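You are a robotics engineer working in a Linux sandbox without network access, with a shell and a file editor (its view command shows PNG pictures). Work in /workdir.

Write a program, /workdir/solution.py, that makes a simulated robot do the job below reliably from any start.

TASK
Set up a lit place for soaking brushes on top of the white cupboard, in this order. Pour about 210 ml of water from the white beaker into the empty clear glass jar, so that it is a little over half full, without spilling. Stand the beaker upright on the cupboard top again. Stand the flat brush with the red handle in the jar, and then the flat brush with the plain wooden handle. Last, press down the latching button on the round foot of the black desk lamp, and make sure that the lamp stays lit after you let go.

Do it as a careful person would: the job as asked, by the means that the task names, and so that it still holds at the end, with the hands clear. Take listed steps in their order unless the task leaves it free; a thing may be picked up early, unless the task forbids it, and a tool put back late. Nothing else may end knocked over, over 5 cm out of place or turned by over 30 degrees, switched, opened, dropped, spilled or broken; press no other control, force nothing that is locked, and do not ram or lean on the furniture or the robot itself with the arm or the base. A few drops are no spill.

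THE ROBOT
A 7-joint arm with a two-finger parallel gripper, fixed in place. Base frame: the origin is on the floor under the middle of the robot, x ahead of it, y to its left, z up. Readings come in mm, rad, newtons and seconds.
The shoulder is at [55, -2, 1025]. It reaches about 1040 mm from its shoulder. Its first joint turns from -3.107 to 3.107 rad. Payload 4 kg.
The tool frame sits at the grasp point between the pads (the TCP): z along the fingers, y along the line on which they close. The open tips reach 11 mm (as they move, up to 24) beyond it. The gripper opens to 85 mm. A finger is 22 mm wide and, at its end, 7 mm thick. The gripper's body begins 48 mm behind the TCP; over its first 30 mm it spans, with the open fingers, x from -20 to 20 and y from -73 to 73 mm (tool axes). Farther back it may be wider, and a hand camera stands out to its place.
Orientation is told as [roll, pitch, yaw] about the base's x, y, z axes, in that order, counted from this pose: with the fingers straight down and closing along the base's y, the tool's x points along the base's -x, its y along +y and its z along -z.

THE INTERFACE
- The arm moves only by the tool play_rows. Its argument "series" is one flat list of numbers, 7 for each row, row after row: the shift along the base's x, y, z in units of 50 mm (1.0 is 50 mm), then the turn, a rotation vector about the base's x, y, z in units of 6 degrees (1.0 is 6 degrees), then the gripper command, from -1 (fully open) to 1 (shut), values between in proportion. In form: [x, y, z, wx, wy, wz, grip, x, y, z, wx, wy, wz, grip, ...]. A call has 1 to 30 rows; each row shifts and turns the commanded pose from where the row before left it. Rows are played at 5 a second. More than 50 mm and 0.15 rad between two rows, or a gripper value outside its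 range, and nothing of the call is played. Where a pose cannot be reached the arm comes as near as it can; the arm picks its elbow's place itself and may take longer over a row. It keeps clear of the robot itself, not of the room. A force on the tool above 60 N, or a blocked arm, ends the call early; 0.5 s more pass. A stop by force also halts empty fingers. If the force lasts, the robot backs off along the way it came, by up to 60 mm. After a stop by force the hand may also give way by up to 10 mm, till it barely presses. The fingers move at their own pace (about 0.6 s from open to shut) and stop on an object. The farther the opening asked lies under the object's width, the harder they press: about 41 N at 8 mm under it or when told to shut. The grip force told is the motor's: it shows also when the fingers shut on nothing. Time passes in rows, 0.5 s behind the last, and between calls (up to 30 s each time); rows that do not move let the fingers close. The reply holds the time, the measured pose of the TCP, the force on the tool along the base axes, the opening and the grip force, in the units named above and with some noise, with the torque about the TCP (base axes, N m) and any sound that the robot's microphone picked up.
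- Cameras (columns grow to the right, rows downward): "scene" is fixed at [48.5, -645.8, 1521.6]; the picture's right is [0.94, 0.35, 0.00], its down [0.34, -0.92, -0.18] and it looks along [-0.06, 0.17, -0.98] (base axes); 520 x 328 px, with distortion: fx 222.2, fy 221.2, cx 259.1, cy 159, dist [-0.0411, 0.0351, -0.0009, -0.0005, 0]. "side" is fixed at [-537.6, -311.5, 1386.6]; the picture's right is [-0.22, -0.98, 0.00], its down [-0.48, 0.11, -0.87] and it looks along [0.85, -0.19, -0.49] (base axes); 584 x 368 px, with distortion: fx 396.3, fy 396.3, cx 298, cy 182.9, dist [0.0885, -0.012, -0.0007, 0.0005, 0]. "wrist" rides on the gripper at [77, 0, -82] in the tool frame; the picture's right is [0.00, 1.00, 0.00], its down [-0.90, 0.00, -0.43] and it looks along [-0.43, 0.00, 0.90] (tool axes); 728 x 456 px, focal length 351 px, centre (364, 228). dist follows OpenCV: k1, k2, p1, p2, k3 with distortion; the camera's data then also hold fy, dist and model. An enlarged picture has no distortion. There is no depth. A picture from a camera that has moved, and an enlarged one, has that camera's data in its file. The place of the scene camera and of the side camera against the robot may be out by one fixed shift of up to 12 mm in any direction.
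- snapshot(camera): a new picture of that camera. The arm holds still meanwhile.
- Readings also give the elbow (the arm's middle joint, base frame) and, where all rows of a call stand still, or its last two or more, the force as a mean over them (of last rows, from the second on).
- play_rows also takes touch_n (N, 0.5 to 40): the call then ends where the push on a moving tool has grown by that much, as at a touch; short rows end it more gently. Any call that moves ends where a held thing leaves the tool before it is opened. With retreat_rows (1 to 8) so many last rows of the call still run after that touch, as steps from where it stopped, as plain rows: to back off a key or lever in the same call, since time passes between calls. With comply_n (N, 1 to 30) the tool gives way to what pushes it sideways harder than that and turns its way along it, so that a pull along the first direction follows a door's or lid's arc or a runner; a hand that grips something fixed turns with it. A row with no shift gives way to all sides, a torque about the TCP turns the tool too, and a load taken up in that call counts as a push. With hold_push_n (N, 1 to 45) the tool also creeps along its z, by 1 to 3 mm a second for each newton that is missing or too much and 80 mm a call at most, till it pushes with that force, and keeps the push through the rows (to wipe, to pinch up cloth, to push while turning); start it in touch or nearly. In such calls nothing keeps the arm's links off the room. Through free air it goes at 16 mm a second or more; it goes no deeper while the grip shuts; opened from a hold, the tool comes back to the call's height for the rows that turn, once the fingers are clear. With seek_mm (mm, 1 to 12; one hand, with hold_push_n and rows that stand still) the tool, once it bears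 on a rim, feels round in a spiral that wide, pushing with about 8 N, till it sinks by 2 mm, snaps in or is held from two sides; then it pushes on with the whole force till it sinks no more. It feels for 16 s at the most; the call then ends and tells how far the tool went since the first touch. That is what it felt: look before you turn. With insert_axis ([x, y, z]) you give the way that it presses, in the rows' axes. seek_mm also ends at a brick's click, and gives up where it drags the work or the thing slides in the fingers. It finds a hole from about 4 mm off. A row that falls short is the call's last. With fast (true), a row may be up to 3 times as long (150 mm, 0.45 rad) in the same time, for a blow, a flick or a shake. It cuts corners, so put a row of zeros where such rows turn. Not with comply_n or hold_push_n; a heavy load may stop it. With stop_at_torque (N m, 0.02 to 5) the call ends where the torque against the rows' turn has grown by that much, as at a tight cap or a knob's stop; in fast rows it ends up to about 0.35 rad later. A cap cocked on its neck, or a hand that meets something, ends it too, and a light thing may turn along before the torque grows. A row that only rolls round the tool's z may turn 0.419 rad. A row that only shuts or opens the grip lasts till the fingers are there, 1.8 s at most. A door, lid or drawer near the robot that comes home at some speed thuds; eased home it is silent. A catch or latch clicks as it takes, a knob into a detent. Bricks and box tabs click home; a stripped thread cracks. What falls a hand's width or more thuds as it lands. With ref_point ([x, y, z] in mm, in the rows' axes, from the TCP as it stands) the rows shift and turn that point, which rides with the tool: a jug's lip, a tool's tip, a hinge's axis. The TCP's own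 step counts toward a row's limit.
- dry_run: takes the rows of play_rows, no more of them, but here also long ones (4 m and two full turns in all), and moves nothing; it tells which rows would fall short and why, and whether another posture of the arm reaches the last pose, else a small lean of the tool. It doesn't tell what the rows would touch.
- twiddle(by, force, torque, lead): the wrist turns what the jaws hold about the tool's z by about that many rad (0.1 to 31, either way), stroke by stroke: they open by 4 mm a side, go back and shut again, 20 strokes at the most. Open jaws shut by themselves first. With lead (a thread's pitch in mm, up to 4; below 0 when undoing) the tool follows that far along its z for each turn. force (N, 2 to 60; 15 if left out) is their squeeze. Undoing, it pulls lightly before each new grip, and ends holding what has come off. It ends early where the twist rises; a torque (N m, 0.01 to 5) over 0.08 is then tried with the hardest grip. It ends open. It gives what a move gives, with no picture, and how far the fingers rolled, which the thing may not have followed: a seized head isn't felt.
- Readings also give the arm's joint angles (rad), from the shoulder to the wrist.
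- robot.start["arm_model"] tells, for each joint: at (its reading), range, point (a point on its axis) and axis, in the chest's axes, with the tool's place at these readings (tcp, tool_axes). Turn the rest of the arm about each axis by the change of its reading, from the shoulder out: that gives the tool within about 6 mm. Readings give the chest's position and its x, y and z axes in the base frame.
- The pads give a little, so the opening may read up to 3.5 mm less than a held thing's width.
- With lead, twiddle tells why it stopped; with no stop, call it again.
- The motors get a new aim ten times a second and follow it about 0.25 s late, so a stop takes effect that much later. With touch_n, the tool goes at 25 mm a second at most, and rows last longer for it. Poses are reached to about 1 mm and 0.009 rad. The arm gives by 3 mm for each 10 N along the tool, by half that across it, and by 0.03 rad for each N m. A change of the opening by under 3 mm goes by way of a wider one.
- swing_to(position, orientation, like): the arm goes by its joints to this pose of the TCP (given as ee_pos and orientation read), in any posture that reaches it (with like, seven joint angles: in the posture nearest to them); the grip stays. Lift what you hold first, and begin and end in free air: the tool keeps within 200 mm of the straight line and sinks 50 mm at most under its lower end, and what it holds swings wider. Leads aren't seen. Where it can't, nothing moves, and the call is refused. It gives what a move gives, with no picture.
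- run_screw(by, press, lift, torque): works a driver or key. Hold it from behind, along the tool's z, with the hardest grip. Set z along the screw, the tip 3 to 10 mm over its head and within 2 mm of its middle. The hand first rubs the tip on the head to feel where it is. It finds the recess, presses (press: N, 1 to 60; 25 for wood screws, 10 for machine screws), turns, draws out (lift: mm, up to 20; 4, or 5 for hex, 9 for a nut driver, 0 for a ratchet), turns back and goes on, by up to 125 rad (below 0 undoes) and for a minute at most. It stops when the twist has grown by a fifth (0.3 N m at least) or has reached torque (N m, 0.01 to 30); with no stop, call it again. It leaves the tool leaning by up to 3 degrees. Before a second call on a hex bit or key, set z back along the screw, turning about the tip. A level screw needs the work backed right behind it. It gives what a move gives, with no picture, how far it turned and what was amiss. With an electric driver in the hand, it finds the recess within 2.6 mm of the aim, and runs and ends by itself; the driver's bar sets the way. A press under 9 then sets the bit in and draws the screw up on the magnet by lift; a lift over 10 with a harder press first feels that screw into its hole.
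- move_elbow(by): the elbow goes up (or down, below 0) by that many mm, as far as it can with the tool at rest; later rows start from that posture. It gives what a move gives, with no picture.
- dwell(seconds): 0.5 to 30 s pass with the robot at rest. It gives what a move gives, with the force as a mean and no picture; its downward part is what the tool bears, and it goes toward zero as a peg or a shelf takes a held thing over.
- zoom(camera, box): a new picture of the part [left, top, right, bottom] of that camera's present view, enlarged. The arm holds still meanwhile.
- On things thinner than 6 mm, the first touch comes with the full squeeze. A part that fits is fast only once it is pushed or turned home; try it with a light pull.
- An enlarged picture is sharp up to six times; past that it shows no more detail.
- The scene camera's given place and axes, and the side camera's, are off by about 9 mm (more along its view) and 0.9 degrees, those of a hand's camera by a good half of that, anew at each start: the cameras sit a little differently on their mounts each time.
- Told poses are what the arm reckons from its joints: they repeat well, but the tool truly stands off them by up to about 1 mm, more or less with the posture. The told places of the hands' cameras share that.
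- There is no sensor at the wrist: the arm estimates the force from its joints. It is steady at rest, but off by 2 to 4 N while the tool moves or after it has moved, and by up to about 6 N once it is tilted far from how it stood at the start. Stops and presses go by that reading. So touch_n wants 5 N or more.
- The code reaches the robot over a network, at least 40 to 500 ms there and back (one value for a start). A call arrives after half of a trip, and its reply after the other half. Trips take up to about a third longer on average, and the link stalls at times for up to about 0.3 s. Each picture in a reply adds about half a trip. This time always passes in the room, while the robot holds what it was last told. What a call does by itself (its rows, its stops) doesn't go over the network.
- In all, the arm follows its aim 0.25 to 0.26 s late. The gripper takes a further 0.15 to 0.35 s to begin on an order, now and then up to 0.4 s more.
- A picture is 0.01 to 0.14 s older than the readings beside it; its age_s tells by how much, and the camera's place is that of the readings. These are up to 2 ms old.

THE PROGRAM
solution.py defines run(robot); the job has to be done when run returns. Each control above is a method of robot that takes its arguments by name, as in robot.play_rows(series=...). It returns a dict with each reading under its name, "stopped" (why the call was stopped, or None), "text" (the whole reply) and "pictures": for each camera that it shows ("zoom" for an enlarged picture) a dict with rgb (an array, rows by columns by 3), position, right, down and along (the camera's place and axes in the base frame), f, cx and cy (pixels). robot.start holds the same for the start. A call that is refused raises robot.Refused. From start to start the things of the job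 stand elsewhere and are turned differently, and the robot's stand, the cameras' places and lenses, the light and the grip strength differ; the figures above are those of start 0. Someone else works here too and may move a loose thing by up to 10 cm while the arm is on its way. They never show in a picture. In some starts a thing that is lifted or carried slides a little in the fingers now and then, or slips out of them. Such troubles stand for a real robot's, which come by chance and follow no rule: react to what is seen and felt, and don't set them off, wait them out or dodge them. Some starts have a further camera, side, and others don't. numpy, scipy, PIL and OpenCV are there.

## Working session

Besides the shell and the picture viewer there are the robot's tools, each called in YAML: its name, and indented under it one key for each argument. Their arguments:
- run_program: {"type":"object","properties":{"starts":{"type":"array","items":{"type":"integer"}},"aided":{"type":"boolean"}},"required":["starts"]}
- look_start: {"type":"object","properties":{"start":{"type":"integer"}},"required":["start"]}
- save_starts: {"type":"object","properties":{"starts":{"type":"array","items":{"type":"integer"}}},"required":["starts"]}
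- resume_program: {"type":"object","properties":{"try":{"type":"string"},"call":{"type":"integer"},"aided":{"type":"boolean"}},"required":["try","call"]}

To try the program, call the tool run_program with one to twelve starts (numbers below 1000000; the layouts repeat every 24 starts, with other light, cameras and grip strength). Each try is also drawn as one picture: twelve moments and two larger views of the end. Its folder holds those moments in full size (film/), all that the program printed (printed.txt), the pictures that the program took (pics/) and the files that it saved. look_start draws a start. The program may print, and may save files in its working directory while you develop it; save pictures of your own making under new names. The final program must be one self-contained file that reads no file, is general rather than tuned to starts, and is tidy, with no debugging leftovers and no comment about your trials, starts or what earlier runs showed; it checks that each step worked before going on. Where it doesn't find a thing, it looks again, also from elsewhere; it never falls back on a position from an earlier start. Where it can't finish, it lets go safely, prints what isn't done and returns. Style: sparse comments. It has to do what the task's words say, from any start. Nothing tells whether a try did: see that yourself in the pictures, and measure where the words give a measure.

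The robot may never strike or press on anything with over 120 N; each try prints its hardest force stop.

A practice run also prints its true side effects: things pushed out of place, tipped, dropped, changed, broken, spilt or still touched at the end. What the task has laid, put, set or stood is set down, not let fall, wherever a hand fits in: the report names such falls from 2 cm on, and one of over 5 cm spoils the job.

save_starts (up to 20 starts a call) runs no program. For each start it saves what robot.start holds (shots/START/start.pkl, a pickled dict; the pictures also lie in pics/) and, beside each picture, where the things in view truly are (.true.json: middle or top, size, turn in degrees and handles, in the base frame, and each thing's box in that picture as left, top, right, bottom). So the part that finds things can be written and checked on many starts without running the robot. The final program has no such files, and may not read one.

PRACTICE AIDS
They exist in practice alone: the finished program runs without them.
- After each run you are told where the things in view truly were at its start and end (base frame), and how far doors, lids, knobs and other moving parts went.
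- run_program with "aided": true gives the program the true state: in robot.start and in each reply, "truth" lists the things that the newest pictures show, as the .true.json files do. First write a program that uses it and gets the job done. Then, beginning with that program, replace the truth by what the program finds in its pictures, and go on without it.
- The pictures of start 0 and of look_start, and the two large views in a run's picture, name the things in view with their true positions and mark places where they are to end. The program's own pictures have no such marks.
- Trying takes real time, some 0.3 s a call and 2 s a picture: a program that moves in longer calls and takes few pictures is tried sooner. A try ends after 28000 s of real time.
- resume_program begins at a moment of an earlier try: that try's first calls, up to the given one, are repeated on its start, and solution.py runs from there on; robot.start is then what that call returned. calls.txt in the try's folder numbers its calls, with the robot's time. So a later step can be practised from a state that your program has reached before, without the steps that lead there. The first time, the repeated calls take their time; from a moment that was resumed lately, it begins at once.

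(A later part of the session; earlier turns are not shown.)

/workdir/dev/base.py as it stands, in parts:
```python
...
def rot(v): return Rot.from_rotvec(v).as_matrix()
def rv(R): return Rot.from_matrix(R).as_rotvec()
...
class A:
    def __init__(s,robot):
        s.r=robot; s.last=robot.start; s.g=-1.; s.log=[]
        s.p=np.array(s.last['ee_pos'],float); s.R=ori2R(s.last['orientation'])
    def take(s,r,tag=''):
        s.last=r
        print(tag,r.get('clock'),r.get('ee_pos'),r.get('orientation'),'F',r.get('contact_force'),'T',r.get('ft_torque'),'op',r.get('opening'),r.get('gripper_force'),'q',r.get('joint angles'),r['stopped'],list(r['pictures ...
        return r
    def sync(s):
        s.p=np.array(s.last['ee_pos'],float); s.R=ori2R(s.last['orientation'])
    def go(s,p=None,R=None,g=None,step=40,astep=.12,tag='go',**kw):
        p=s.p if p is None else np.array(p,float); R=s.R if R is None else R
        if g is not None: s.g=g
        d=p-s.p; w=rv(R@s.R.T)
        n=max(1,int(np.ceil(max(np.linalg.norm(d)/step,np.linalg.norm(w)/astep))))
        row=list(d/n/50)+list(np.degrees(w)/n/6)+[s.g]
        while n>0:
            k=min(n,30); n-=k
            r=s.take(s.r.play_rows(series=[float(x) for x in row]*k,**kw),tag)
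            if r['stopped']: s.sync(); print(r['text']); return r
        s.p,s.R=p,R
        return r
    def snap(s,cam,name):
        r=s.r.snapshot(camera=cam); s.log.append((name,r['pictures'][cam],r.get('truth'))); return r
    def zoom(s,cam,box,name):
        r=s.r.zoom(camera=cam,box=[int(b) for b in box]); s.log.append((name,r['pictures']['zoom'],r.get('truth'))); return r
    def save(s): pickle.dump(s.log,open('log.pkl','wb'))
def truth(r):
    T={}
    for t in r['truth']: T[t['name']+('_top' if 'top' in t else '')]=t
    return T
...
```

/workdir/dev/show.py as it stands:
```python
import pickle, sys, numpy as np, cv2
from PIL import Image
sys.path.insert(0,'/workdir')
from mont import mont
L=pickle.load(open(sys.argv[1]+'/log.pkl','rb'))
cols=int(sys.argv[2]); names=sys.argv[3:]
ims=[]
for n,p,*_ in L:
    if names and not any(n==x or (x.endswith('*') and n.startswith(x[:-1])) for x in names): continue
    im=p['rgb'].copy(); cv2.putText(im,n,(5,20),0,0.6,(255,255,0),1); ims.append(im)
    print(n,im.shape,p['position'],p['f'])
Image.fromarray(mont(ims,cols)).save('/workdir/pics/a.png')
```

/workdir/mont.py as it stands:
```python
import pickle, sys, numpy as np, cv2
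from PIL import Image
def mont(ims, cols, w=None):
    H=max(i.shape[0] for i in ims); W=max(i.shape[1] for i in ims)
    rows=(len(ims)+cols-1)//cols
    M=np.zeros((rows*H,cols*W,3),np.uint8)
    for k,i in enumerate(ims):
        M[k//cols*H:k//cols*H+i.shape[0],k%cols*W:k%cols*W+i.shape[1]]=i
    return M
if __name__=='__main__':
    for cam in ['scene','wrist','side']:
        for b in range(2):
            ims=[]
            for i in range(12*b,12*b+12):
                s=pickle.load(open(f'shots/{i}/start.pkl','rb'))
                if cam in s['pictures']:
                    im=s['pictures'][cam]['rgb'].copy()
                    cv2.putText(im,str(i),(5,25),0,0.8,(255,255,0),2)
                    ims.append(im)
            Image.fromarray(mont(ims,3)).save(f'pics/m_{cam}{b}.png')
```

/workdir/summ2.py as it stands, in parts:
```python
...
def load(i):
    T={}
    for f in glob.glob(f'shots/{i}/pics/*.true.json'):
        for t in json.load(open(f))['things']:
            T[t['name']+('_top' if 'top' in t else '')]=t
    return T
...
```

View /workdir/pics/a.png

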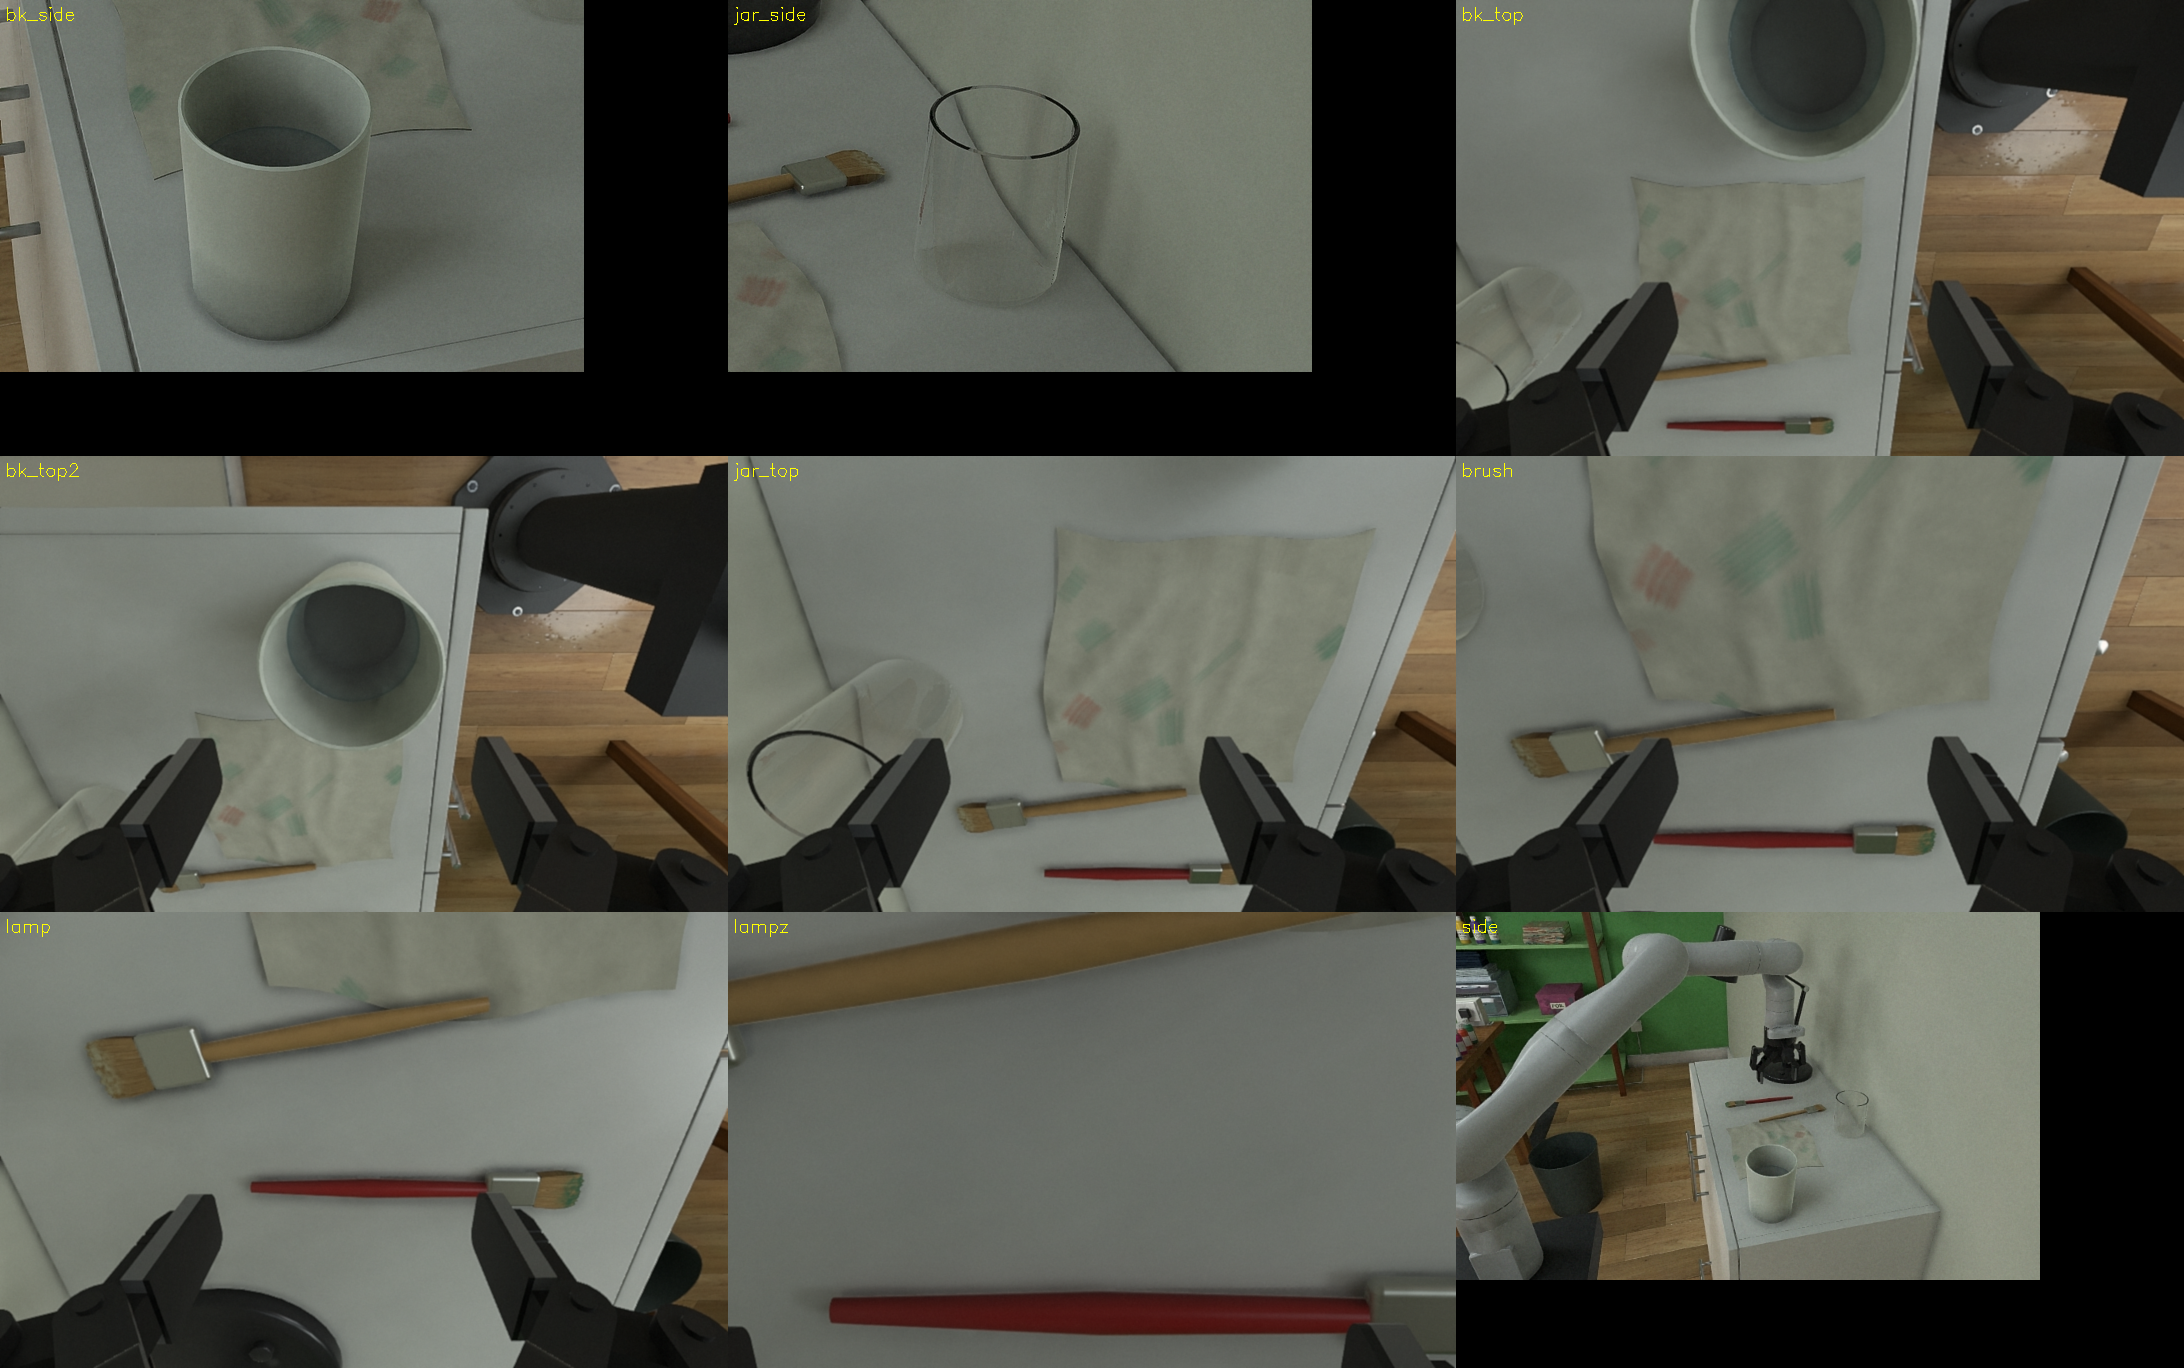

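```bash
cd /workdir; cat > dev/m1.py <<'E'
import pickle, numpy as np, cv2
from PIL import Image
L={n:p for n,p,_ in pickle.load(open('runs/003_start0/log.pkl','rb'))}
def proj(p,P):
    d=np.atleast_2d(P)-p['position']; z=d@p['along']
    return np.c_[p['cx']+p['f']*(d@p['right'])/z,p['cy']+p.get('fy',p['f'])*(d@p['down'])/z]
def ortho(p,c,z,half,s):
    g=np.arange(-half,half,1/s); xx,yy=np.meshgrid(g,-g)
    P=np.c_[c[0]+xx.ravel(),c[1]+yy.ravel(),np.full(xx.size,z)]
    uv=proj(p,P).astype(np.float32).reshape(len(g),len(g),2)
    return cv2.remap(p['rgb'],uv[...,0],uv[...,1],cv2.INTER_CUBIC)
ims=[]
for n,c,z in [('bk_top2',(29,-477),920),('bk_side',(29,-477),920),('jar_side',(243,-741),895)]:
    im=ortho(L[n],c,z,65,5)
    im=np.clip(im*1.6,0,255).astype(np.uint8)
    for k in range(0,650,50): im[k,::4]=(255,255,0); im[::4,k]=(255,255,0)
    ims.append(im)
Image.fromarray(np.hstack(ims)).save('pics/a.png')
E
python3 dev/m1.py
```

```text
(no output)
```

View /workdir/pics/a.png

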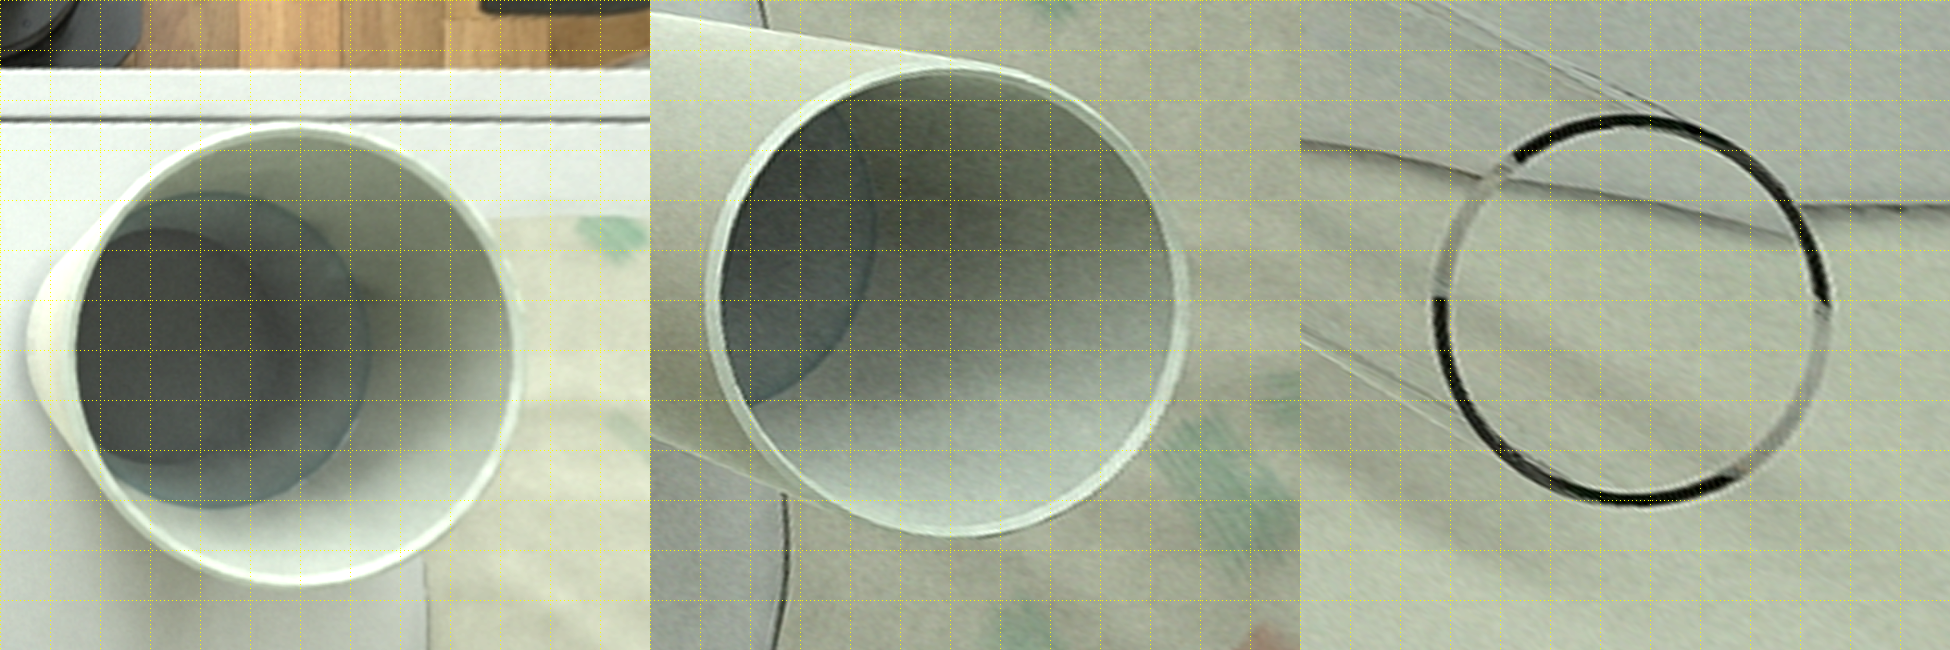

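View /workdir/runs/003_start0/film.png

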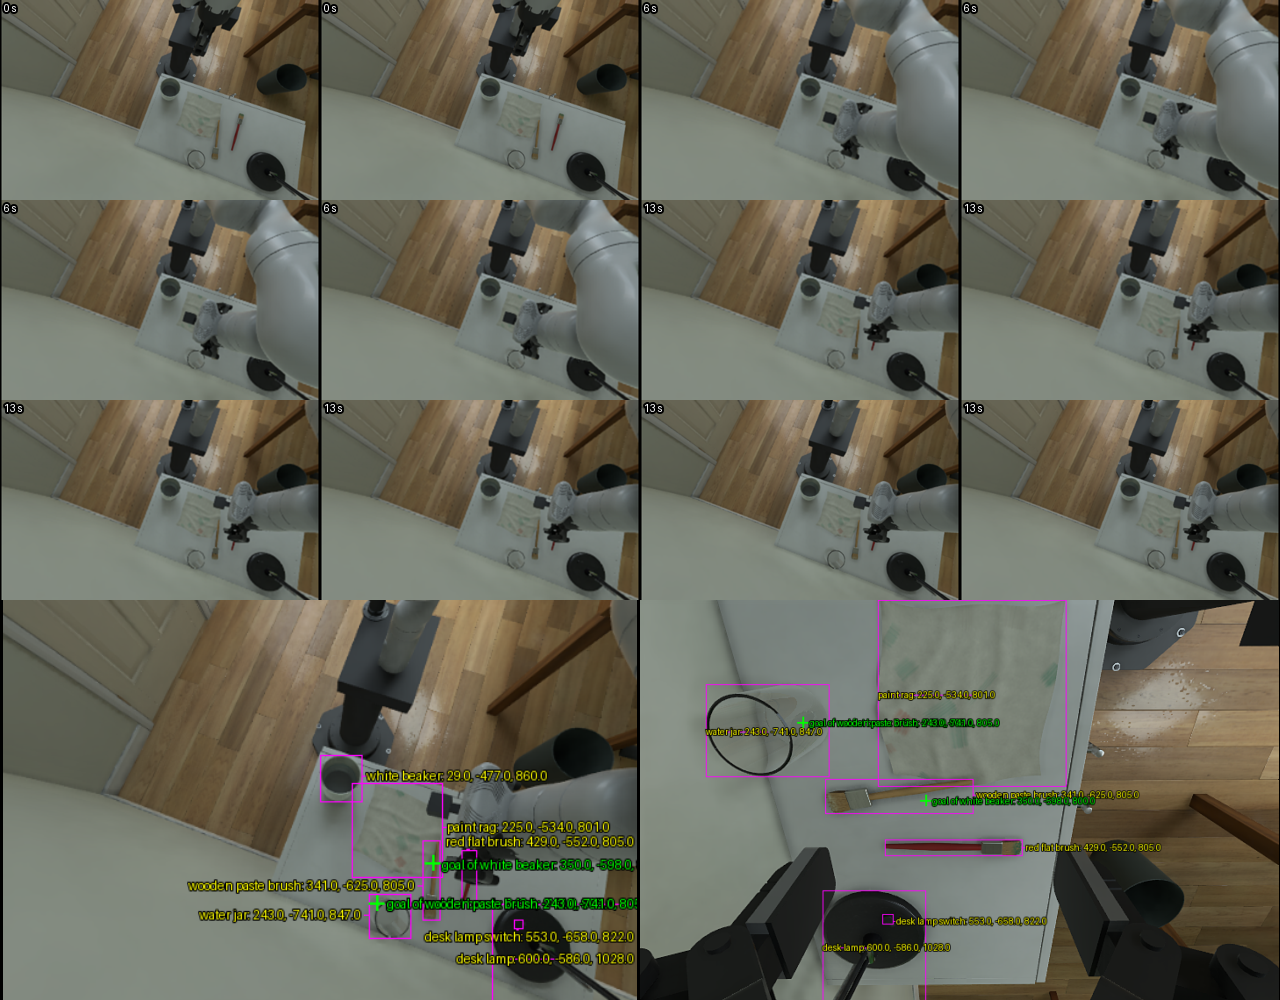

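```bash
cd /workdir; cat > dev/kin0.py <<'E'
class Kin:
    def __init__(s,start):
        m=start['arm_model']; s.at=np.array(m['at']); s.rng=np.array(m['range'])
        C=np.array(start['chest axes']).T; c=np.array(start['chest position'])
        s.pt=np.array(m['point'])@C.T+c; s.ax=np.array(m['axis'])@C.T; s.ax/=np.linalg.norm(s.ax,axis=1)[:,None]
        s.tcp=C@m['tcp']+c; s.Rt=C@np.array(m['tool_axes']).T
    def fk(s,q):
        R=np.eye(3); t=np.zeros(3); P=[];Ax=[]
        for i in range(7):
            P.append(R@s.pt[i]+t); Ax.append(R@s.ax[i])
            Ri=rot(s.ax[i]*(q[i]-s.at[i])); t=t+R@(s.pt[i]-Ri@s.pt[i]); R=R@Ri
        return R@s.tcp+t,R@s.Rt,np.array(P),np.array(Ax)
    def track(s,q,p,R):
        q=np.array(q,float)
        for _ in range(30):
            pp,RR,P,Ax=s.fk(q); e=np.r_[(p-pp)/1000,rv(R@RR.T)]
            if np.abs(e).max()<1e-4: break
            J=np.r_[np.cross(Ax,pp-P).T/1000,Ax.T]
            dq=J.T@np.linalg.solve(J@J.T+1e-4*np.eye(6),e); q+=dq*min(1,.05/np.abs(dq).max())
        return q
E
python3 - <<'E'
import re
s=open('/workdir/dev/base.py').read()
s=s.replace("""        s.p,s.R=p,R
        return r""","""        s.p,s.R=p,R
        if np.linalg.norm(p-r['ee_pos'])>6: print('SHORT',p,r['text']); s.sync()
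        return r""")
s=s.replace("        s.last=r\n        print","        s.last=r; s.hist.append({k:v for k,v in r.items() if k!='pictures'})\n        print").replace("s.log=[]","s.log=[]; s.hist=[]")
s=s.replace("def save(s): pickle.dump(s.log,open('log.pkl','wb'))","def save(s): pickle.dump(s.log,open('log.pkl','wb')); pickle.dump(s.hist,open('hist.pkl','wb'))")
s+='''
def project(p,P):
    d=np.atleast_2d(P)-p['position']; z=d@p['along']
    return np.c_[p['cx']+p['f']*(d@p['right'])/z,p['cy']+p.get('fy',p['f'])*(d@p['down'])/z]
def zoom_at(a,cam,P,half,name):
    p=a.r.start['pictures'][cam]; u,v=project(p,P)[0]; h=half*p['f']/((P-p['position'])@p['along'])
    return a.zoom(cam,[u-h*1.5,v-h,u+h*1.5,v+h],name)
def tool(z,x):
    z=np.array(z,float); z/=np.linalg.norm(z); x=np.array(x,float); x-=z*(x@z); x/=np.linalg.norm(x)
    return np.c_[x,np.cross(z,x),z]
'''
open('/workdir/dev/base.py','w').write(s)
E
cat > dev/p2.py <<'E'
def run(robot):
    a=A(robot); T=truth(robot.start)
    b=np.array(T['white beaker']['centre']); j=np.array(T['water jar']['centre'])
    psi=np.radians(35)
    Rg=tool(-Z*np.cos(psi)-Y*np.sin(psi),Z)
    rim=np.array([b[0],b[1],920.]); g=rim+46*X-Z*12
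    a.go(g+Z*130,Rg,g=0.); a.snap('wrist','pre0')
    a.go(g-Rg[:,2]*60); a.snap('wrist','pre')
    a.go(g,step=15); a.snap('wrist','open')
    a.take(robot.dwell(seconds=1),'dwell')
    a.go(g=1.); a.take(robot.dwell(seconds=1),'dwell'); a.snap('wrist','shut'); print(truth(a.last) if 'truth' in a.last else None)
    a.go(g+Z*25,step=8); a.take(robot.dwell(seconds=1),'dwell'); r=a.snap('wrist','lift'); print(truth(r)['white beaker'])
    a.go(g+Z*125,step=20)
    lip0=rim-47*X
    def pose(lip,th):
        Rt=rot(-Y*np.radians(th)); return lip+Rt@(g-lip0),Rt@Rg
    jr=np.array([j[0],j[1]+5,895.])
    a.go(*pose(jr+[30,120,120],25),step=15,astep=.04)
    a.go(*pose(jr+[30,0,60],45),step=15,astep=.04); a.snap('wrist','t45'); zoom_at(a,'side',jr,110,'s45')
    for th in range(50,76,2):
        lip=jr+[15,0,10+21*np.tan(np.radians(90-th))]
        a.go(*pose(lip,th),step=8,astep=.01,tag=f'th{th}')
        if th in(60,66): zoom_at(a,'side',jr,110,f'sf{th}')
        a.take(robot.dwell(seconds=1.5),'dwell')
        if th in(56,62,68,74):
            r=a.snap('wrist',f't{th}'); print(truth(r).get('white beaker'),truth(r).get('water jar')); zoom_at(a,'side',jr,110,f's{th}')
    a.go(*pose(jr+[30,0,60],45),step=15,astep=.06)
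    a.go(*pose(jr+[30,120,120],25),step=15,astep=.04)
    a.go(g+Z*125,Rg,step=15,astep=.04)
    a.go(g+Z*10); a.snap('wrist','back')
    a.go(g-Z*5,step=5,touch_n=6)
    a.go(g=0.); a.go(g-Rg[:,2]*60); a.snap('wrist','post')
    a.go(g+Z*130)
    zoom_at(a,'side',j,70,'jar_side'); zoom_at(a,'scene',j,70,'jar_scene')
    R=tool([0,-1,-.35],Z)
    a.go(j+[0,170,60],R,g=-1.); a.snap('wrist','jar_w1')
    R=tool([0,-1,-.1],Z)
    a.go(j+[0,130,20],R,g=-1.); a.snap('wrist','jar_w2')
    a.go([j[0]+100,j[1]+60,1000],tool([0,-1,0],Z),g=1.)
    a.go([j[0]+100,j[1]-70,1000],step=5,touch_n=6,tag='wall')
    a.go([j[0]+100,j[1]+150,1100])
    a.go([j[0],j[1]+200,1250],tool([-.3,-.5,1],-Y+0*Z)*[-1,-1,1],g=-1.); a.snap('wrist','up')
    a.save()
E
cat dev/base.py dev/p2.py > solution.py
```

```text
(no output)
```

run_program:
  starts: [0]
  aided: true

```text
start 0: the program ran to its end; ended at 103 s after 75 calls; force stops 0; side effects: spilled 130 ml or g; something was spilt; picture: runs/004_start0/film.png
truly, at the start (base frame, mm): white beaker middle [29.0, -477.0, 860.0], turned -25.0 degrees; water jar middle [243.0, -741.0, 847.0], turned -20.0 degrees; supply cupboard top top [350.0, -598.0, 800.0], turned 180.0 degrees; red flat brush middle [429.0, -552.0, 805.0], turned 89.0 degrees; water jar top [243.0, -741.0, 805.0], turned -20.0 degrees; wooden paste brush middle [341.0, -625.0, 805.0], turned -81.0 degrees; desk lamp switch middle [553.0, -658.0, 822.0], slid to -0.0 (shut 0.0, open 2.0); paint rag middle [225.0, -534.0, 801.0], its own corners [[121.0, -432.0, 801.0], [120.0, -627.0, 801.0], [316.0, -630.0, 802.0], [318.0, -435.0, 802.0]], 100% lying open
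truly, at the end (base frame, mm): white beaker middle [35.0, -486.0, 860.0], turned -21.0 degrees; water jar middle [243.0, -741.0, 847.0], turned -20.0 degrees; supply cupboard top top [350.0, -598.0, 800.0], turned 180.0 degrees; red flat brush middle [429.0, -552.0, 805.0], turned 89.0 degrees; water jar top [243.0, -741.0, 805.0], turned -20.0 degrees; wooden paste brush middle [341.0, -625.0, 805.0], turned -81.0 degrees; desk lamp switch middle [553.0, -658.0, 822.0], slid to -0.0 (shut 0.0, open 2.0); paint rag middle [225.0, -534.0, 801.0], its own corners [[121.0, -432.0, 801.0], [120.0, -627.0, 801.0], [316.0, -630.0, 802.0], [318.0, -435.0, 802.0]], 100% lying open
truly, parts that move: desk lamp switch slides from 0 (shut) to 2 (open) mm: -0 at the start, -0 to -0 on the way, -0 at the end; right supply cupboard door turns from 0 (shut) to 108 (open) degrees: 0 at the start, 0 to 0 on the way, 0 at the end
0.2, 1024.9]
chest axes: [[1.0, 0.0, 0.0], [0.0, 1.0, 0.0], [0.0, 0.0, 1.0]]
stopped in row 3: the force on the tool changed by as much as was asked; the commanded pose now lies on the row's line, as far along as the tool got
go 84.5 [75.7, -476.5, 912.8] [0.0, 0.611, 1.573] F [-1.3, 0.4, -1.5] T [-0.09, -0.08, 0.15] op 42.4 0.0 q [-1.459, 0.297, 0.079, 2.253, -0.047, -0.017, 0.005] None []
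go 85.4 [75.0, -442.1, 957.6] [-0.001, 0.613, 1.572] F [-1.5, 1.8, -0.4] T [-0.26, -0.46, 0.12] op 42.4 0.1 q [-1.351, 0.12, 0.188, 2.281, -0.014, 0.131, -0.024] None []
go 86.9 [74.1, -477.2, 1038.8] [0.0, 0.611, 1.573] F [-0.9, 1.4, -3.1] T [-0.45, -0.12, 0.06] op 42.4 0.1 q [-1.314, 0.054, 0.227, 2.025, 0.014, 0.454, -0.044] None []
go 90.2 [241.3, -570.9, 907.0] [-0.011, 1.236, 1.56] F [-2.7, 1.3, -2.7] T [-0.5, -0.26, 0.38] op 85.1 0.0 q [-0.384, 0.993, 0.89, 2.267, -0.255, -0.834, -0.707] None []
go 92.0 [242.4, -610.8, 866.7] [-0.051, 1.47, 1.522] F [-1.9, 0.8, -1.6] T [-0.4, -0.14, 0.16] op 85.1 0.1 q [-0.421, 1.349, 0.843, 2.129, -0.557, -1.07, -0.787] None []
go 93.8 [343.0, -681.0, 1000.4] [-1.969, 1.567, -0.393] F [-1.5, 2.1, -2.2] T [-0.4, -0.07, 0.08] op 0.0 31.5 q [-0.318, 1.176, 1.023, 1.819, -0.665, -0.686, -0.485] None []
wall 98.6 [343.0, -776.2, 1000.2] [-2.047, 1.568, -0.471] F [-1.7, 3.0, -1.0] T [-0.18, 0.02, 0.24] op 0.0 31.7 q [-0.504, 1.246, 1.023, 1.513, -0.663, -0.555, -0.442] stopped in row 21: the force on the tool changed by as much as was asked; the commanded pose now lies on the row's line, as far along as the tool got []
clock: 98.6
ee_pos: [343.0, -776.2, 1000.2]
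orientation: [-2.047, 1.568, -0.471]
contact_force: [-1.7, 3.0, -1.0]
ft_torque: [-0.18, 0.02, 0.24]
opening: 0.0
gripper_force: 31.7
joint angles: [-0.504, 1.246, 1.023, 1.513, -0.663, -0.555, -0.442]
elbow: [407.1, -201.1, 1154.0]
joints allow a turn about the tool's z of: [5.411, -6.283]
chest position: [-0.0, 0.2, 1024.9]
chest axes: [[1.0, 0.0, 0.0], [0.0, 1.0, 0.0], [0.0, 0.0, 1.0]]
stopped in row 21: the force on the tool changed by as much as was asked; the commanded pose now lies on the row's line, as far along as the tool got
go 100.4 [342.3, -591.0, 1099.2] [-1.791, 1.569, -0.211] F [-1.8, -0.1, -2.8] T [-0.43, -0.08, 0.25] op 0.0 31.2 q [-0.058, 0.911, 1.166, 2.039, -0.651, -0.628, -0.342] None []
go 103.0 [242.2, -540.7, 1250.2] [-2.815, 0.423, -1.431] F [-1.3, 3.1, 1.9] T [0.2, 0.07, 0.11] op 84.7 0.0 q [-0.314, 1.429, 1.3, 1.745, -1.522, -1.335, -0.524] None []
```

```bash
cd /workdir; grep -v -E '^(clock|ee_pos|orientation|contact|ft_|opening|gripper|joint|elbow|chest)' runs/004_start0/printed.txt | cut -c1-260 | head -70; python3 dev/show.py runs/004_start0 3 pre open shut lift t45 t62 t74 back up
```

```text
go 3.4 [75.6, -476.9, 1037.1] [-0.002, 0.611, 1.573] F [-1.4, 1.7, -2.0] T [-0.38, -0.23, 0.19] op 42.4 0.1 q [-1.265, 0.056, 0.274, 2.03, 0.009, 0.447, -0.04] None []
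go 4.7 [75.7, -441.6, 956.5] [-0.004, 0.612, 1.571] F [0.3, -0.7, -1.1] T [0.07, -0.16, -0.13] op 42.4 0.1 q [-1.374, 0.122, 0.162, 2.283, 0.023, 0.126, -0.065] None []
go 6.1 [75.9, -476.4, 907.6] [-0.004, 0.611, 1.57] F [1.6, 0.8, -1.6] T [-0.15, 0.15, -0.05] op 42.4 0.1 q [-1.468, 0.311, 0.07, 2.26, -0.014, -0.04, -0.028] None []
dwell 7.8 [75.9, -476.4, 907.5] [-0.003, 0.612, 1.569] F [0.2, 0.1, 0.3] T [0.09, -0.04, 0.02] op 42.4 0.0 q [-1.47, 0.311, 0.07, 2.26, -0.014, -0.04, -0.03] None []
go 9.7 [74.3, -476.7, 908.9] [0.012, 0.609, 1.58] F [0.1, 1.3, 3.7] T [0.03, 0.36, 0.04] op 9.1 41.2 q [-1.429, 0.307, 0.112, 2.257, -0.017, -0.03, -0.024] None []
dwell 11.3 [74.2, -476.8, 909.0] [0.012, 0.609, 1.578] F [-0.7, 0.4, 4.5] T [0.21, 0.3, 0.14] op 9.1 40.7 q [-1.428, 0.307, 0.113, 2.257, -0.017, -0.03, -0.024] None []
{'white beaker': {'name': 'white beaker', 'centre': [32.0, -478.0, 861.0], 'size': [96.0, 94.0, 120.0], 'yaw': -26.0, 'tilt': 1, 'foot_top_z': [800.0, 922.0]}, 'water jar': {'name': 'water jar', 'centre': [243.0, -741.0, 847.0], 'size': [78.0, 78.0, 95.0], 'ya
go 13.0 [76.2, -476.2, 932.5] [-0.002, 0.613, 1.569] F [0.0, 0.3, -5.4] T [-0.09, -0.16, -0.02] op 8.7 41.1 q [-1.431, 0.248, 0.108, 2.229, -0.012, 0.056, -0.035] None []
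dwell 14.6 [76.5, -476.7, 932.4] [-0.002, 0.613, 1.569] F [-1.6, -0.2, -6.0] T [-0.16, -0.5, 0.12] op 8.7 40.8 q [-1.429, 0.248, 0.108, 2.227, -0.012, 0.056, -0.035] None []
{'name': 'white beaker', 'centre': [36.0, -478.0, 883.0], 'size': [96.0, 94.0, 120.0], 'yaw': -26.0, 'tilt': 3, 'foot_top_z': [821.0, 945.0]}
go 16.2 [76.2, -476.1, 1032.5] [-0.002, 0.613, 1.569] F [-0.1, -0.6, -4.6] T [0.05, -0.33, 0.01] op 8.7 40.8 q [-1.344, 0.061, 0.188, 2.04, 0.031, 0.429, -0.068] None []
go 21.2 [363.7, -615.2, 1043.0] [-0.517, 0.545, 1.281] F [-0.9, 1.1, -7.2] T [-0.48, -0.41, 0.05] op 8.7 41.5 q [-1.143, 0.473, 0.01, 1.51, -0.204, 0.436, -0.41] None []
go 23.6 [348.5, -735.1, 1011.2] [-0.883, 0.417, 1.112] F [-1.1, 2.4, -6.5] T [-0.46, -0.33, -0.21] op 8.7 40.6 q [-1.634, 0.813, -0.501, 1.272, -0.49, 0.346, -0.003] None []
th50 26.3 [327.5, -735.1, 985.2] [-0.967, 0.375, 1.077] F [-1.6, 3.1, -6.5] T [-0.44, -0.29, -0.27] op 8.7 41.2 q [-1.796, 0.911, -0.702, 1.34, -0.529, 0.257, 0.147] None []
dwell 28.4 [327.6, -735.1, 985.6] [-0.967, 0.375, 1.077] F [-1.7, 2.3, -6.3] T [-0.36, -0.25, -0.2] op 8.7 41.0 q [-1.796, 0.911, -0.703, 1.34, -0.529, 0.257, 0.147] None []
th52 29.8 [324.8, -734.8, 986.7] [-1.002, 0.359, 1.07] F [-3.1, 0.6, -8.1] T [-0.37, -0.5, 0.25] op 8.7 40.7 q [-1.838, 0.939, -0.761, 1.347, -0.536, 0.248, 0.18] None []
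dwell 31.8 [325.3, -734.8, 986.9] [-1.002, 0.361, 1.07] F [-1.8, 1.8, -7.6] T [-0.45, -0.49, 0.02] op 8.7 40.8 q [-1.836, 0.939, -0.761, 1.347, -0.536, 0.248, 0.18] None []
th54 33.2 [323.2, -735.2, 987.2] [-1.035, 0.345, 1.058] F [-1.4, 3.0, -6.0] T [-0.32, -0.36, -0.13] op 8.7 40.0 q [-1.873, 0.969, -0.819, 1.358, -0.541, 0.23, 0.211] None []
dwell 35.3 [323.3, -735.2, 987.6] [-1.035, 0.347, 1.058] F [-2.6, 2.4, -6.4] T [-0.27, -0.48, -0.11] op 8.7 40.7 q [-1.873, 0.967, -0.817, 1.358, -0.541, 0.23, 0.211] None []
th56 36.6 [320.1, -735.2, 989.4] [-1.063, 0.324, 1.049] F [-1.9, 1.8, -5.3] T [-0.37, -0.34, 0.0] op 8.7 40.9 q [-1.904, 0.991, -0.859, 1.36, -0.548, 0.232, 0.229] None []
dwell 38.7 [320.3, -735.2, 989.5] [-1.063, 0.324, 1.049] F [-2.0, 0.5, -5.3] T [-0.26, -0.35, 0.12] op 8.7 41.0 q [-1.902, 0.991, -0.859, 1.36, -0.548, 0.23, 0.227] None []
{'name': 'white beaker', 'centre': [338.0, -736.0, 928.0], 'size': [96.0, 94.0, 120.0], 'yaw': -43.0, 'tilt': 58, 'foot_top_z': [842.0, 1013.0]} {'name': 'water jar', 'centre': [243.0, -741.0, 847.0], 'size': [78.0, 78.0, 95.0], 'yaw': -20.0, 'tilt': 0, 'foot_
th58 40.3 [318.2, -734.6, 990.8] [-1.098, 0.304, 1.037] F [-0.6, 2.8, -6.4] T [-0.4, -0.24, -0.27] op 8.7 41.0 q [-1.939, 1.021, -0.913, 1.37, -0.553, 0.218, 0.253] None []
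dwell 42.4 [318.4, -734.5, 990.7] [-1.098, 0.304, 1.037] F [-1.2, 2.5, -5.5] T [-0.34, -0.25, -0.19] op 8.7 40.7 q [-1.937, 1.021, -0.913, 1.37, -0.553, 0.218, 0.253] None []
th60 43.7 [315.5, -735.1, 991.5] [-1.134, 0.294, 1.024] F [-1.3, 3.0, -6.0] T [-0.5, -0.34, -0.29] op 8.7 40.7 q [-1.972, 1.059, -0.97, 1.381, -0.553, 0.197, 0.288] None []
dwell 45.9 [315.4, -735.2, 991.6] [-1.134, 0.294, 1.024] F [-1.5, 2.8, -8.5] T [-0.68, -0.7, -0.14] op 8.7 40.9 q [-1.972, 1.059, -0.97, 1.381, -0.553, 0.197, 0.288] None []
th62 47.2 [312.9, -734.9, 992.5] [-1.157, 0.271, 1.016] F [-2.2, 1.0, -5.8] T [-0.46, -0.36, 0.05] op 8.7 40.4 q [-1.993, 1.084, -1.004, 1.386, -0.557, 0.195, 0.298] None []
dwell 49.4 [312.9, -735.1, 992.9] [-1.157, 0.272, 1.016] F [-1.0, 1.8, -5.7] T [-0.52, -0.36, -0.21] op 8.7 40.7 q [-1.993, 1.082, -1.002, 1.384, -0.557, 0.197, 0.298] None []
{'name': 'white beaker', 'centre': [337.0, -736.0, 933.0], 'size': [96.0, 94.0, 120.0], 'yaw': -49.0, 'tilt': 64, 'foot_top_z': [850.0, 1016.0]} {'name': 'water jar', 'centre': [243.0, -741.0, 847.0], 'size': [78.0, 78.0, 95.0], 'yaw': -20.0, 'tilt': 0, 'foot_
th64 51.0 [310.7, -735.0, 993.6] [-1.188, 0.251, 1.005] F [-3.1, 4.2, -6.0] T [-0.58, -0.77, -0.18] op 8.4 41.0 q [-2.019, 1.117, -1.047, 1.389, -0.559, 0.187, 0.319] None []
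dwell 53.0 [310.9, -734.9, 993.6] [-1.188, 0.251, 1.007] F [-2.5, 4.0, -4.9] T [-0.52, -0.63, -0.2] op 8.4 40.3 q [-2.019, 1.117, -1.047, 1.389, -0.559, 0.187, 0.319] None []
th66 54.4 [307.7, -735.3, 993.7] [-1.22, 0.232, 0.998] F [-1.6, 3.2, -6.0] T [-0.57, -0.55, -0.19] op 8.4 41.0 q [-2.044, 1.155, -1.091, 1.395, -0.557, 0.18, 0.342] None []
dwell 56.6 [307.8, -735.1, 993.9] [-1.22, 0.232, 0.998] F [-1.9, 3.0, -3.7] T [-0.39, -0.33, -0.16] op 8.4 40.7 q [-2.044, 1.154, -1.091, 1.396, -0.555, 0.18, 0.342] None []
th68 58.0 [304.4, -735.4, 994.9] [-1.252, 0.215, 0.991] F [-0.7, 4.2, -5.2] T [-0.51, -0.42, -0.55] op 8.4 40.5 q [-2.068, 1.19, -1.133, 1.4, -0.553, 0.176, 0.361] None []
dwell 60.0 [304.6, -735.3, 995.1] [-1.25, 0.214, 0.991] F [-1.1, 3.6, -4.1] T [-0.4, -0.39, -0.43] op 8.4 40.5 q [-2.066, 1.189, -1.133, 1.4, -0.553, 0.176, 0.361] None []
{'name': 'white beaker', 'centre': [335.0, -737.0, 938.0], 'size': [96.0, 94.0, 120.0], 'yaw': -56.0, 'tilt': 70, 'foot_top_z': [859.0, 1018.0]} {'name': 'water jar', 'centre': [243.0, -741.0, 847.0], 'size': [78.0, 78.0, 95.0], 'yaw': -20.0, 'tilt': 0, 'foot_
th70 61.6 [301.4, -734.7, 995.7] [-1.278, 0.197, 0.986] F [-0.2, 3.2, -7.1] T [-0.61, -0.73, -0.4] op 8.4 41.1 q [-2.087, 1.222, -1.166, 1.405, -0.552, 0.175, 0.379] None []
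dwell 63.7 [301.6, -734.8, 995.8] [-1.278, 0.197, 0.986] F [-0.8, 3.2, -6.2] T [-0.58, -0.55, -0.38] op 8.4 40.8 q [-2.087, 1.222, -1.168, 1.405, -0.552, 0.175, 0.379] None []
th72 65.1 [299.2, -735.4, 996.6] [-1.309, 0.176, 0.981] F [-1.7, 3.7, -3.6] T [-0.41, -0.42, -0.4] op 8.4 40.7 q [-2.105, 1.258, -1.204, 1.405, -0.55, 0.175, 0.396] None []
dwell 67.2 [299.4, -735.2, 996.7] [-1.309, 0.176, 0.981] F [-0.5, 3.6, -3.5] T [-0.35, -0.43, -0.47] op 8.4 40.3 q [-2.105, 1.258, -1.204, 1.405, -0.55, 0.175, 0.396] None []
th74 68.5 [296.3, -735.3, 997.8] [-1.34, 0.157, 0.976] F [-0.8, 4.9, -4.9] T [-0.49, -0.44, -0.49] op 8.4 40.7 q [-2.122, 1.297, -1.241, 1.407, -0.546, 0.175, 0.415] None []
dwell 70.6 [296.3, -735.3, 997.6] [-1.34, 0.157, 0.976] F [-2.1, 3.9, -4.5] T [-0.46, -0.47, -0.29] op 8.4 40.8 q [-2.122, 1.297, -1.241, 1.407, -0.546, 0.175, 0.415] None []
{'name': 'white beaker', 'centre': [332.0, -737.0, 945.0], 'size': [96.0, 94.0, 120.0], 'yaw': -65.0, 'tilt': 76, 'foot_top_z': [869.0, 1020.0]} {'name': 'water jar', 'centre': [243.0, -741.0, 847.0], 'size': [78.0, 78.0, 95.0], 'yaw': -20.0, 'tilt': 0, 'foot_
go 73.2 [348.1, -735.2, 1012.0] [-0.887, 0.419, 1.107] F [-1.9, 1.0, -4.6] T [-0.4, -0.68, -0.06] op 8.4 40.6 q [-1.635, 0.812, -0.504, 1.278, -0.492, 0.339, -0.003] None []
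go 75.7 [363.4, -615.6, 1044.2] [-0.524, 0.544, 1.276] F [-1.7, 2.5, -3.9] T [-0.51, -0.54, 0.02] op 8.4 41.0 q [-1.14, 0.473, 0.021, 1.511, -0.227, 0.436, -0.393] None []
go 80.8 [76.0, -476.7, 1032.8] [0.002, 0.609, 1.573] F [-0.7, -1.7, -2.2] T [0.06, -0.19, 0.04] op 7.2 41.1 q [-1.365, 0.063, 0.168, 2.035, 0.031, 0.436, -0.065] None []
go 81.9 [75.5, -476.5, 917.8] [0.003, 0.609, 1.574] F [-1.8, 0.4, -2.2] T [0.02, -0.32, 0.03] op 7.2 40.6 q [-1.445, 0.284, 0.094, 2.243, -0.045, 0.007, 0.005] None []
go 83.3 [75.9, -476.9, 912.8] [0.007, 0.609, 1.578] F [-0.5, 0.9, -3.2] T [-0.25, -0.18, 0.03] op 7.2 40.8 q [-1.433, 0.297, 0.105, 2.25, -0.047, -0.012, 0.003] stopped in row 3: the force on the tool changed by as much as was asked; the commanded pose now lie
stopped in row 3: the force on the tool changed by as much as was asked; the commanded pose now lies on the row's line, as far along as the tool got
go 84.5 [75.7, -476.5, 912.8] [0.0, 0.611, 1.573] F [-1.3, 0.4, -1.5] T [-0.09, -0.08, 0.15] op 42.4 0.0 q [-1.459, 0.297, 0.079, 2.253, -0.047, -0.017, 0.005] None []
go 85.4 [75.0, -442.1, 957.6] [-0.001, 0.613, 1.572] F [-1.5, 1.8, -0.4] T [-0.26, -0.46, 0.12] op 42.4 0.1 q [-1.351, 0.12, 0.188, 2.281, -0.014, 0.131, -0.024] None []
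go 86.9 [74.1, -477.2, 1038.8] [0.0, 0.611, 1.573] F [-0.9, 1.4, -3.1] T [-0.45, -0.12, 0.06] op 42.4 0.1 q [-1.314, 0.054, 0.227, 2.025, 0.014, 0.454, -0.044] None []
go 90.2 [241.3, -570.9, 907.0] [-0.011, 1.236, 1.56] F [-2.7, 1.3, -2.7] T [-0.5, -0.26, 0.38] op 85.1 0.0 q [-0.384, 0.993, 0.89, 2.267, -0.255, -0.834, -0.707] None []
go 92.0 [242.4, -610.8, 866.7] [-0.051, 1.47, 1.522] F [-1.9, 0.8, -1.6] T [-0.4, -0.14, 0.16] op 85.1 0.1 q [-0.421, 1.349, 0.843, 2.129, -0.557, -1.07, -0.787] None []
go 93.8 [343.0, -681.0, 1000.4] [-1.969, 1.567, -0.393] F [-1.5, 2.1, -2.2] T [-0.4, -0.07, 0.08] op 0.0 31.5 q [-0.318, 1.176, 1.023, 1.819, -0.665, -0.686, -0.485] None []
wall 98.6 [343.0, -776.2, 1000.2] [-2.047, 1.568, -0.471] F [-1.7, 3.0, -1.0] T [-0.18, 0.02, 0.24] op 0.0 31.7 q [-0.504, 1.246, 1.023, 1.513, -0.663, -0.555, -0.442] stopped in row 21: the force on the tool changed by as much as was asked; the commanded pose
stopped in row 21: the force on the tool changed by as much as was asked; the commanded pose now lies on the row's line, as far along as the tool got
go 100.4 [342.3, -591.0, 1099.2] [-1.791, 1.569, -0.211] F [-1.8, -0.1, -2.8] T [-0.43, -0.08, 0.25] op 0.0 31.2 q [-0.058, 0.911, 1.166, 2.039, -0.651, -0.628, -0.342] None []
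go 103.0 [242.2, -540.7, 1250.2] [-2.815, 0.423, -1.431] F [-1.3, 3.1, 1.9] T [0.2, 0.07, 0.11] op 84.7 0.0 q [-0.314, 1.429, 1.3, 1.745, -1.522, -1.335, -0.524] None []
pre (456, 728, 3) [  75.1 -457.5 1066.6] 351.1
open (456, 728, 3) [  75.  -492.3 1017.7] 351.1
shut (456, 728, 3) [  75.  -492.9 1019. ] 351.1
lift (456, 728, 3) [  75.9 -492.1 1042.5] 351.1
t45 (456, 728, 3) [ 270.  -751.  1088.7] 351.1
t62 (456, 728, 3) [ 214.8 -751.  1044.1] 351.1
t74 (456, 728, 3) [ 189.1 -751.1 1027.2] 351.1
back (456, 728, 3) [  75.3 -492.7 1027.9] 351.1
up (456, 728, 3) [ 253.5 -436.  1209.9] 351.1
```

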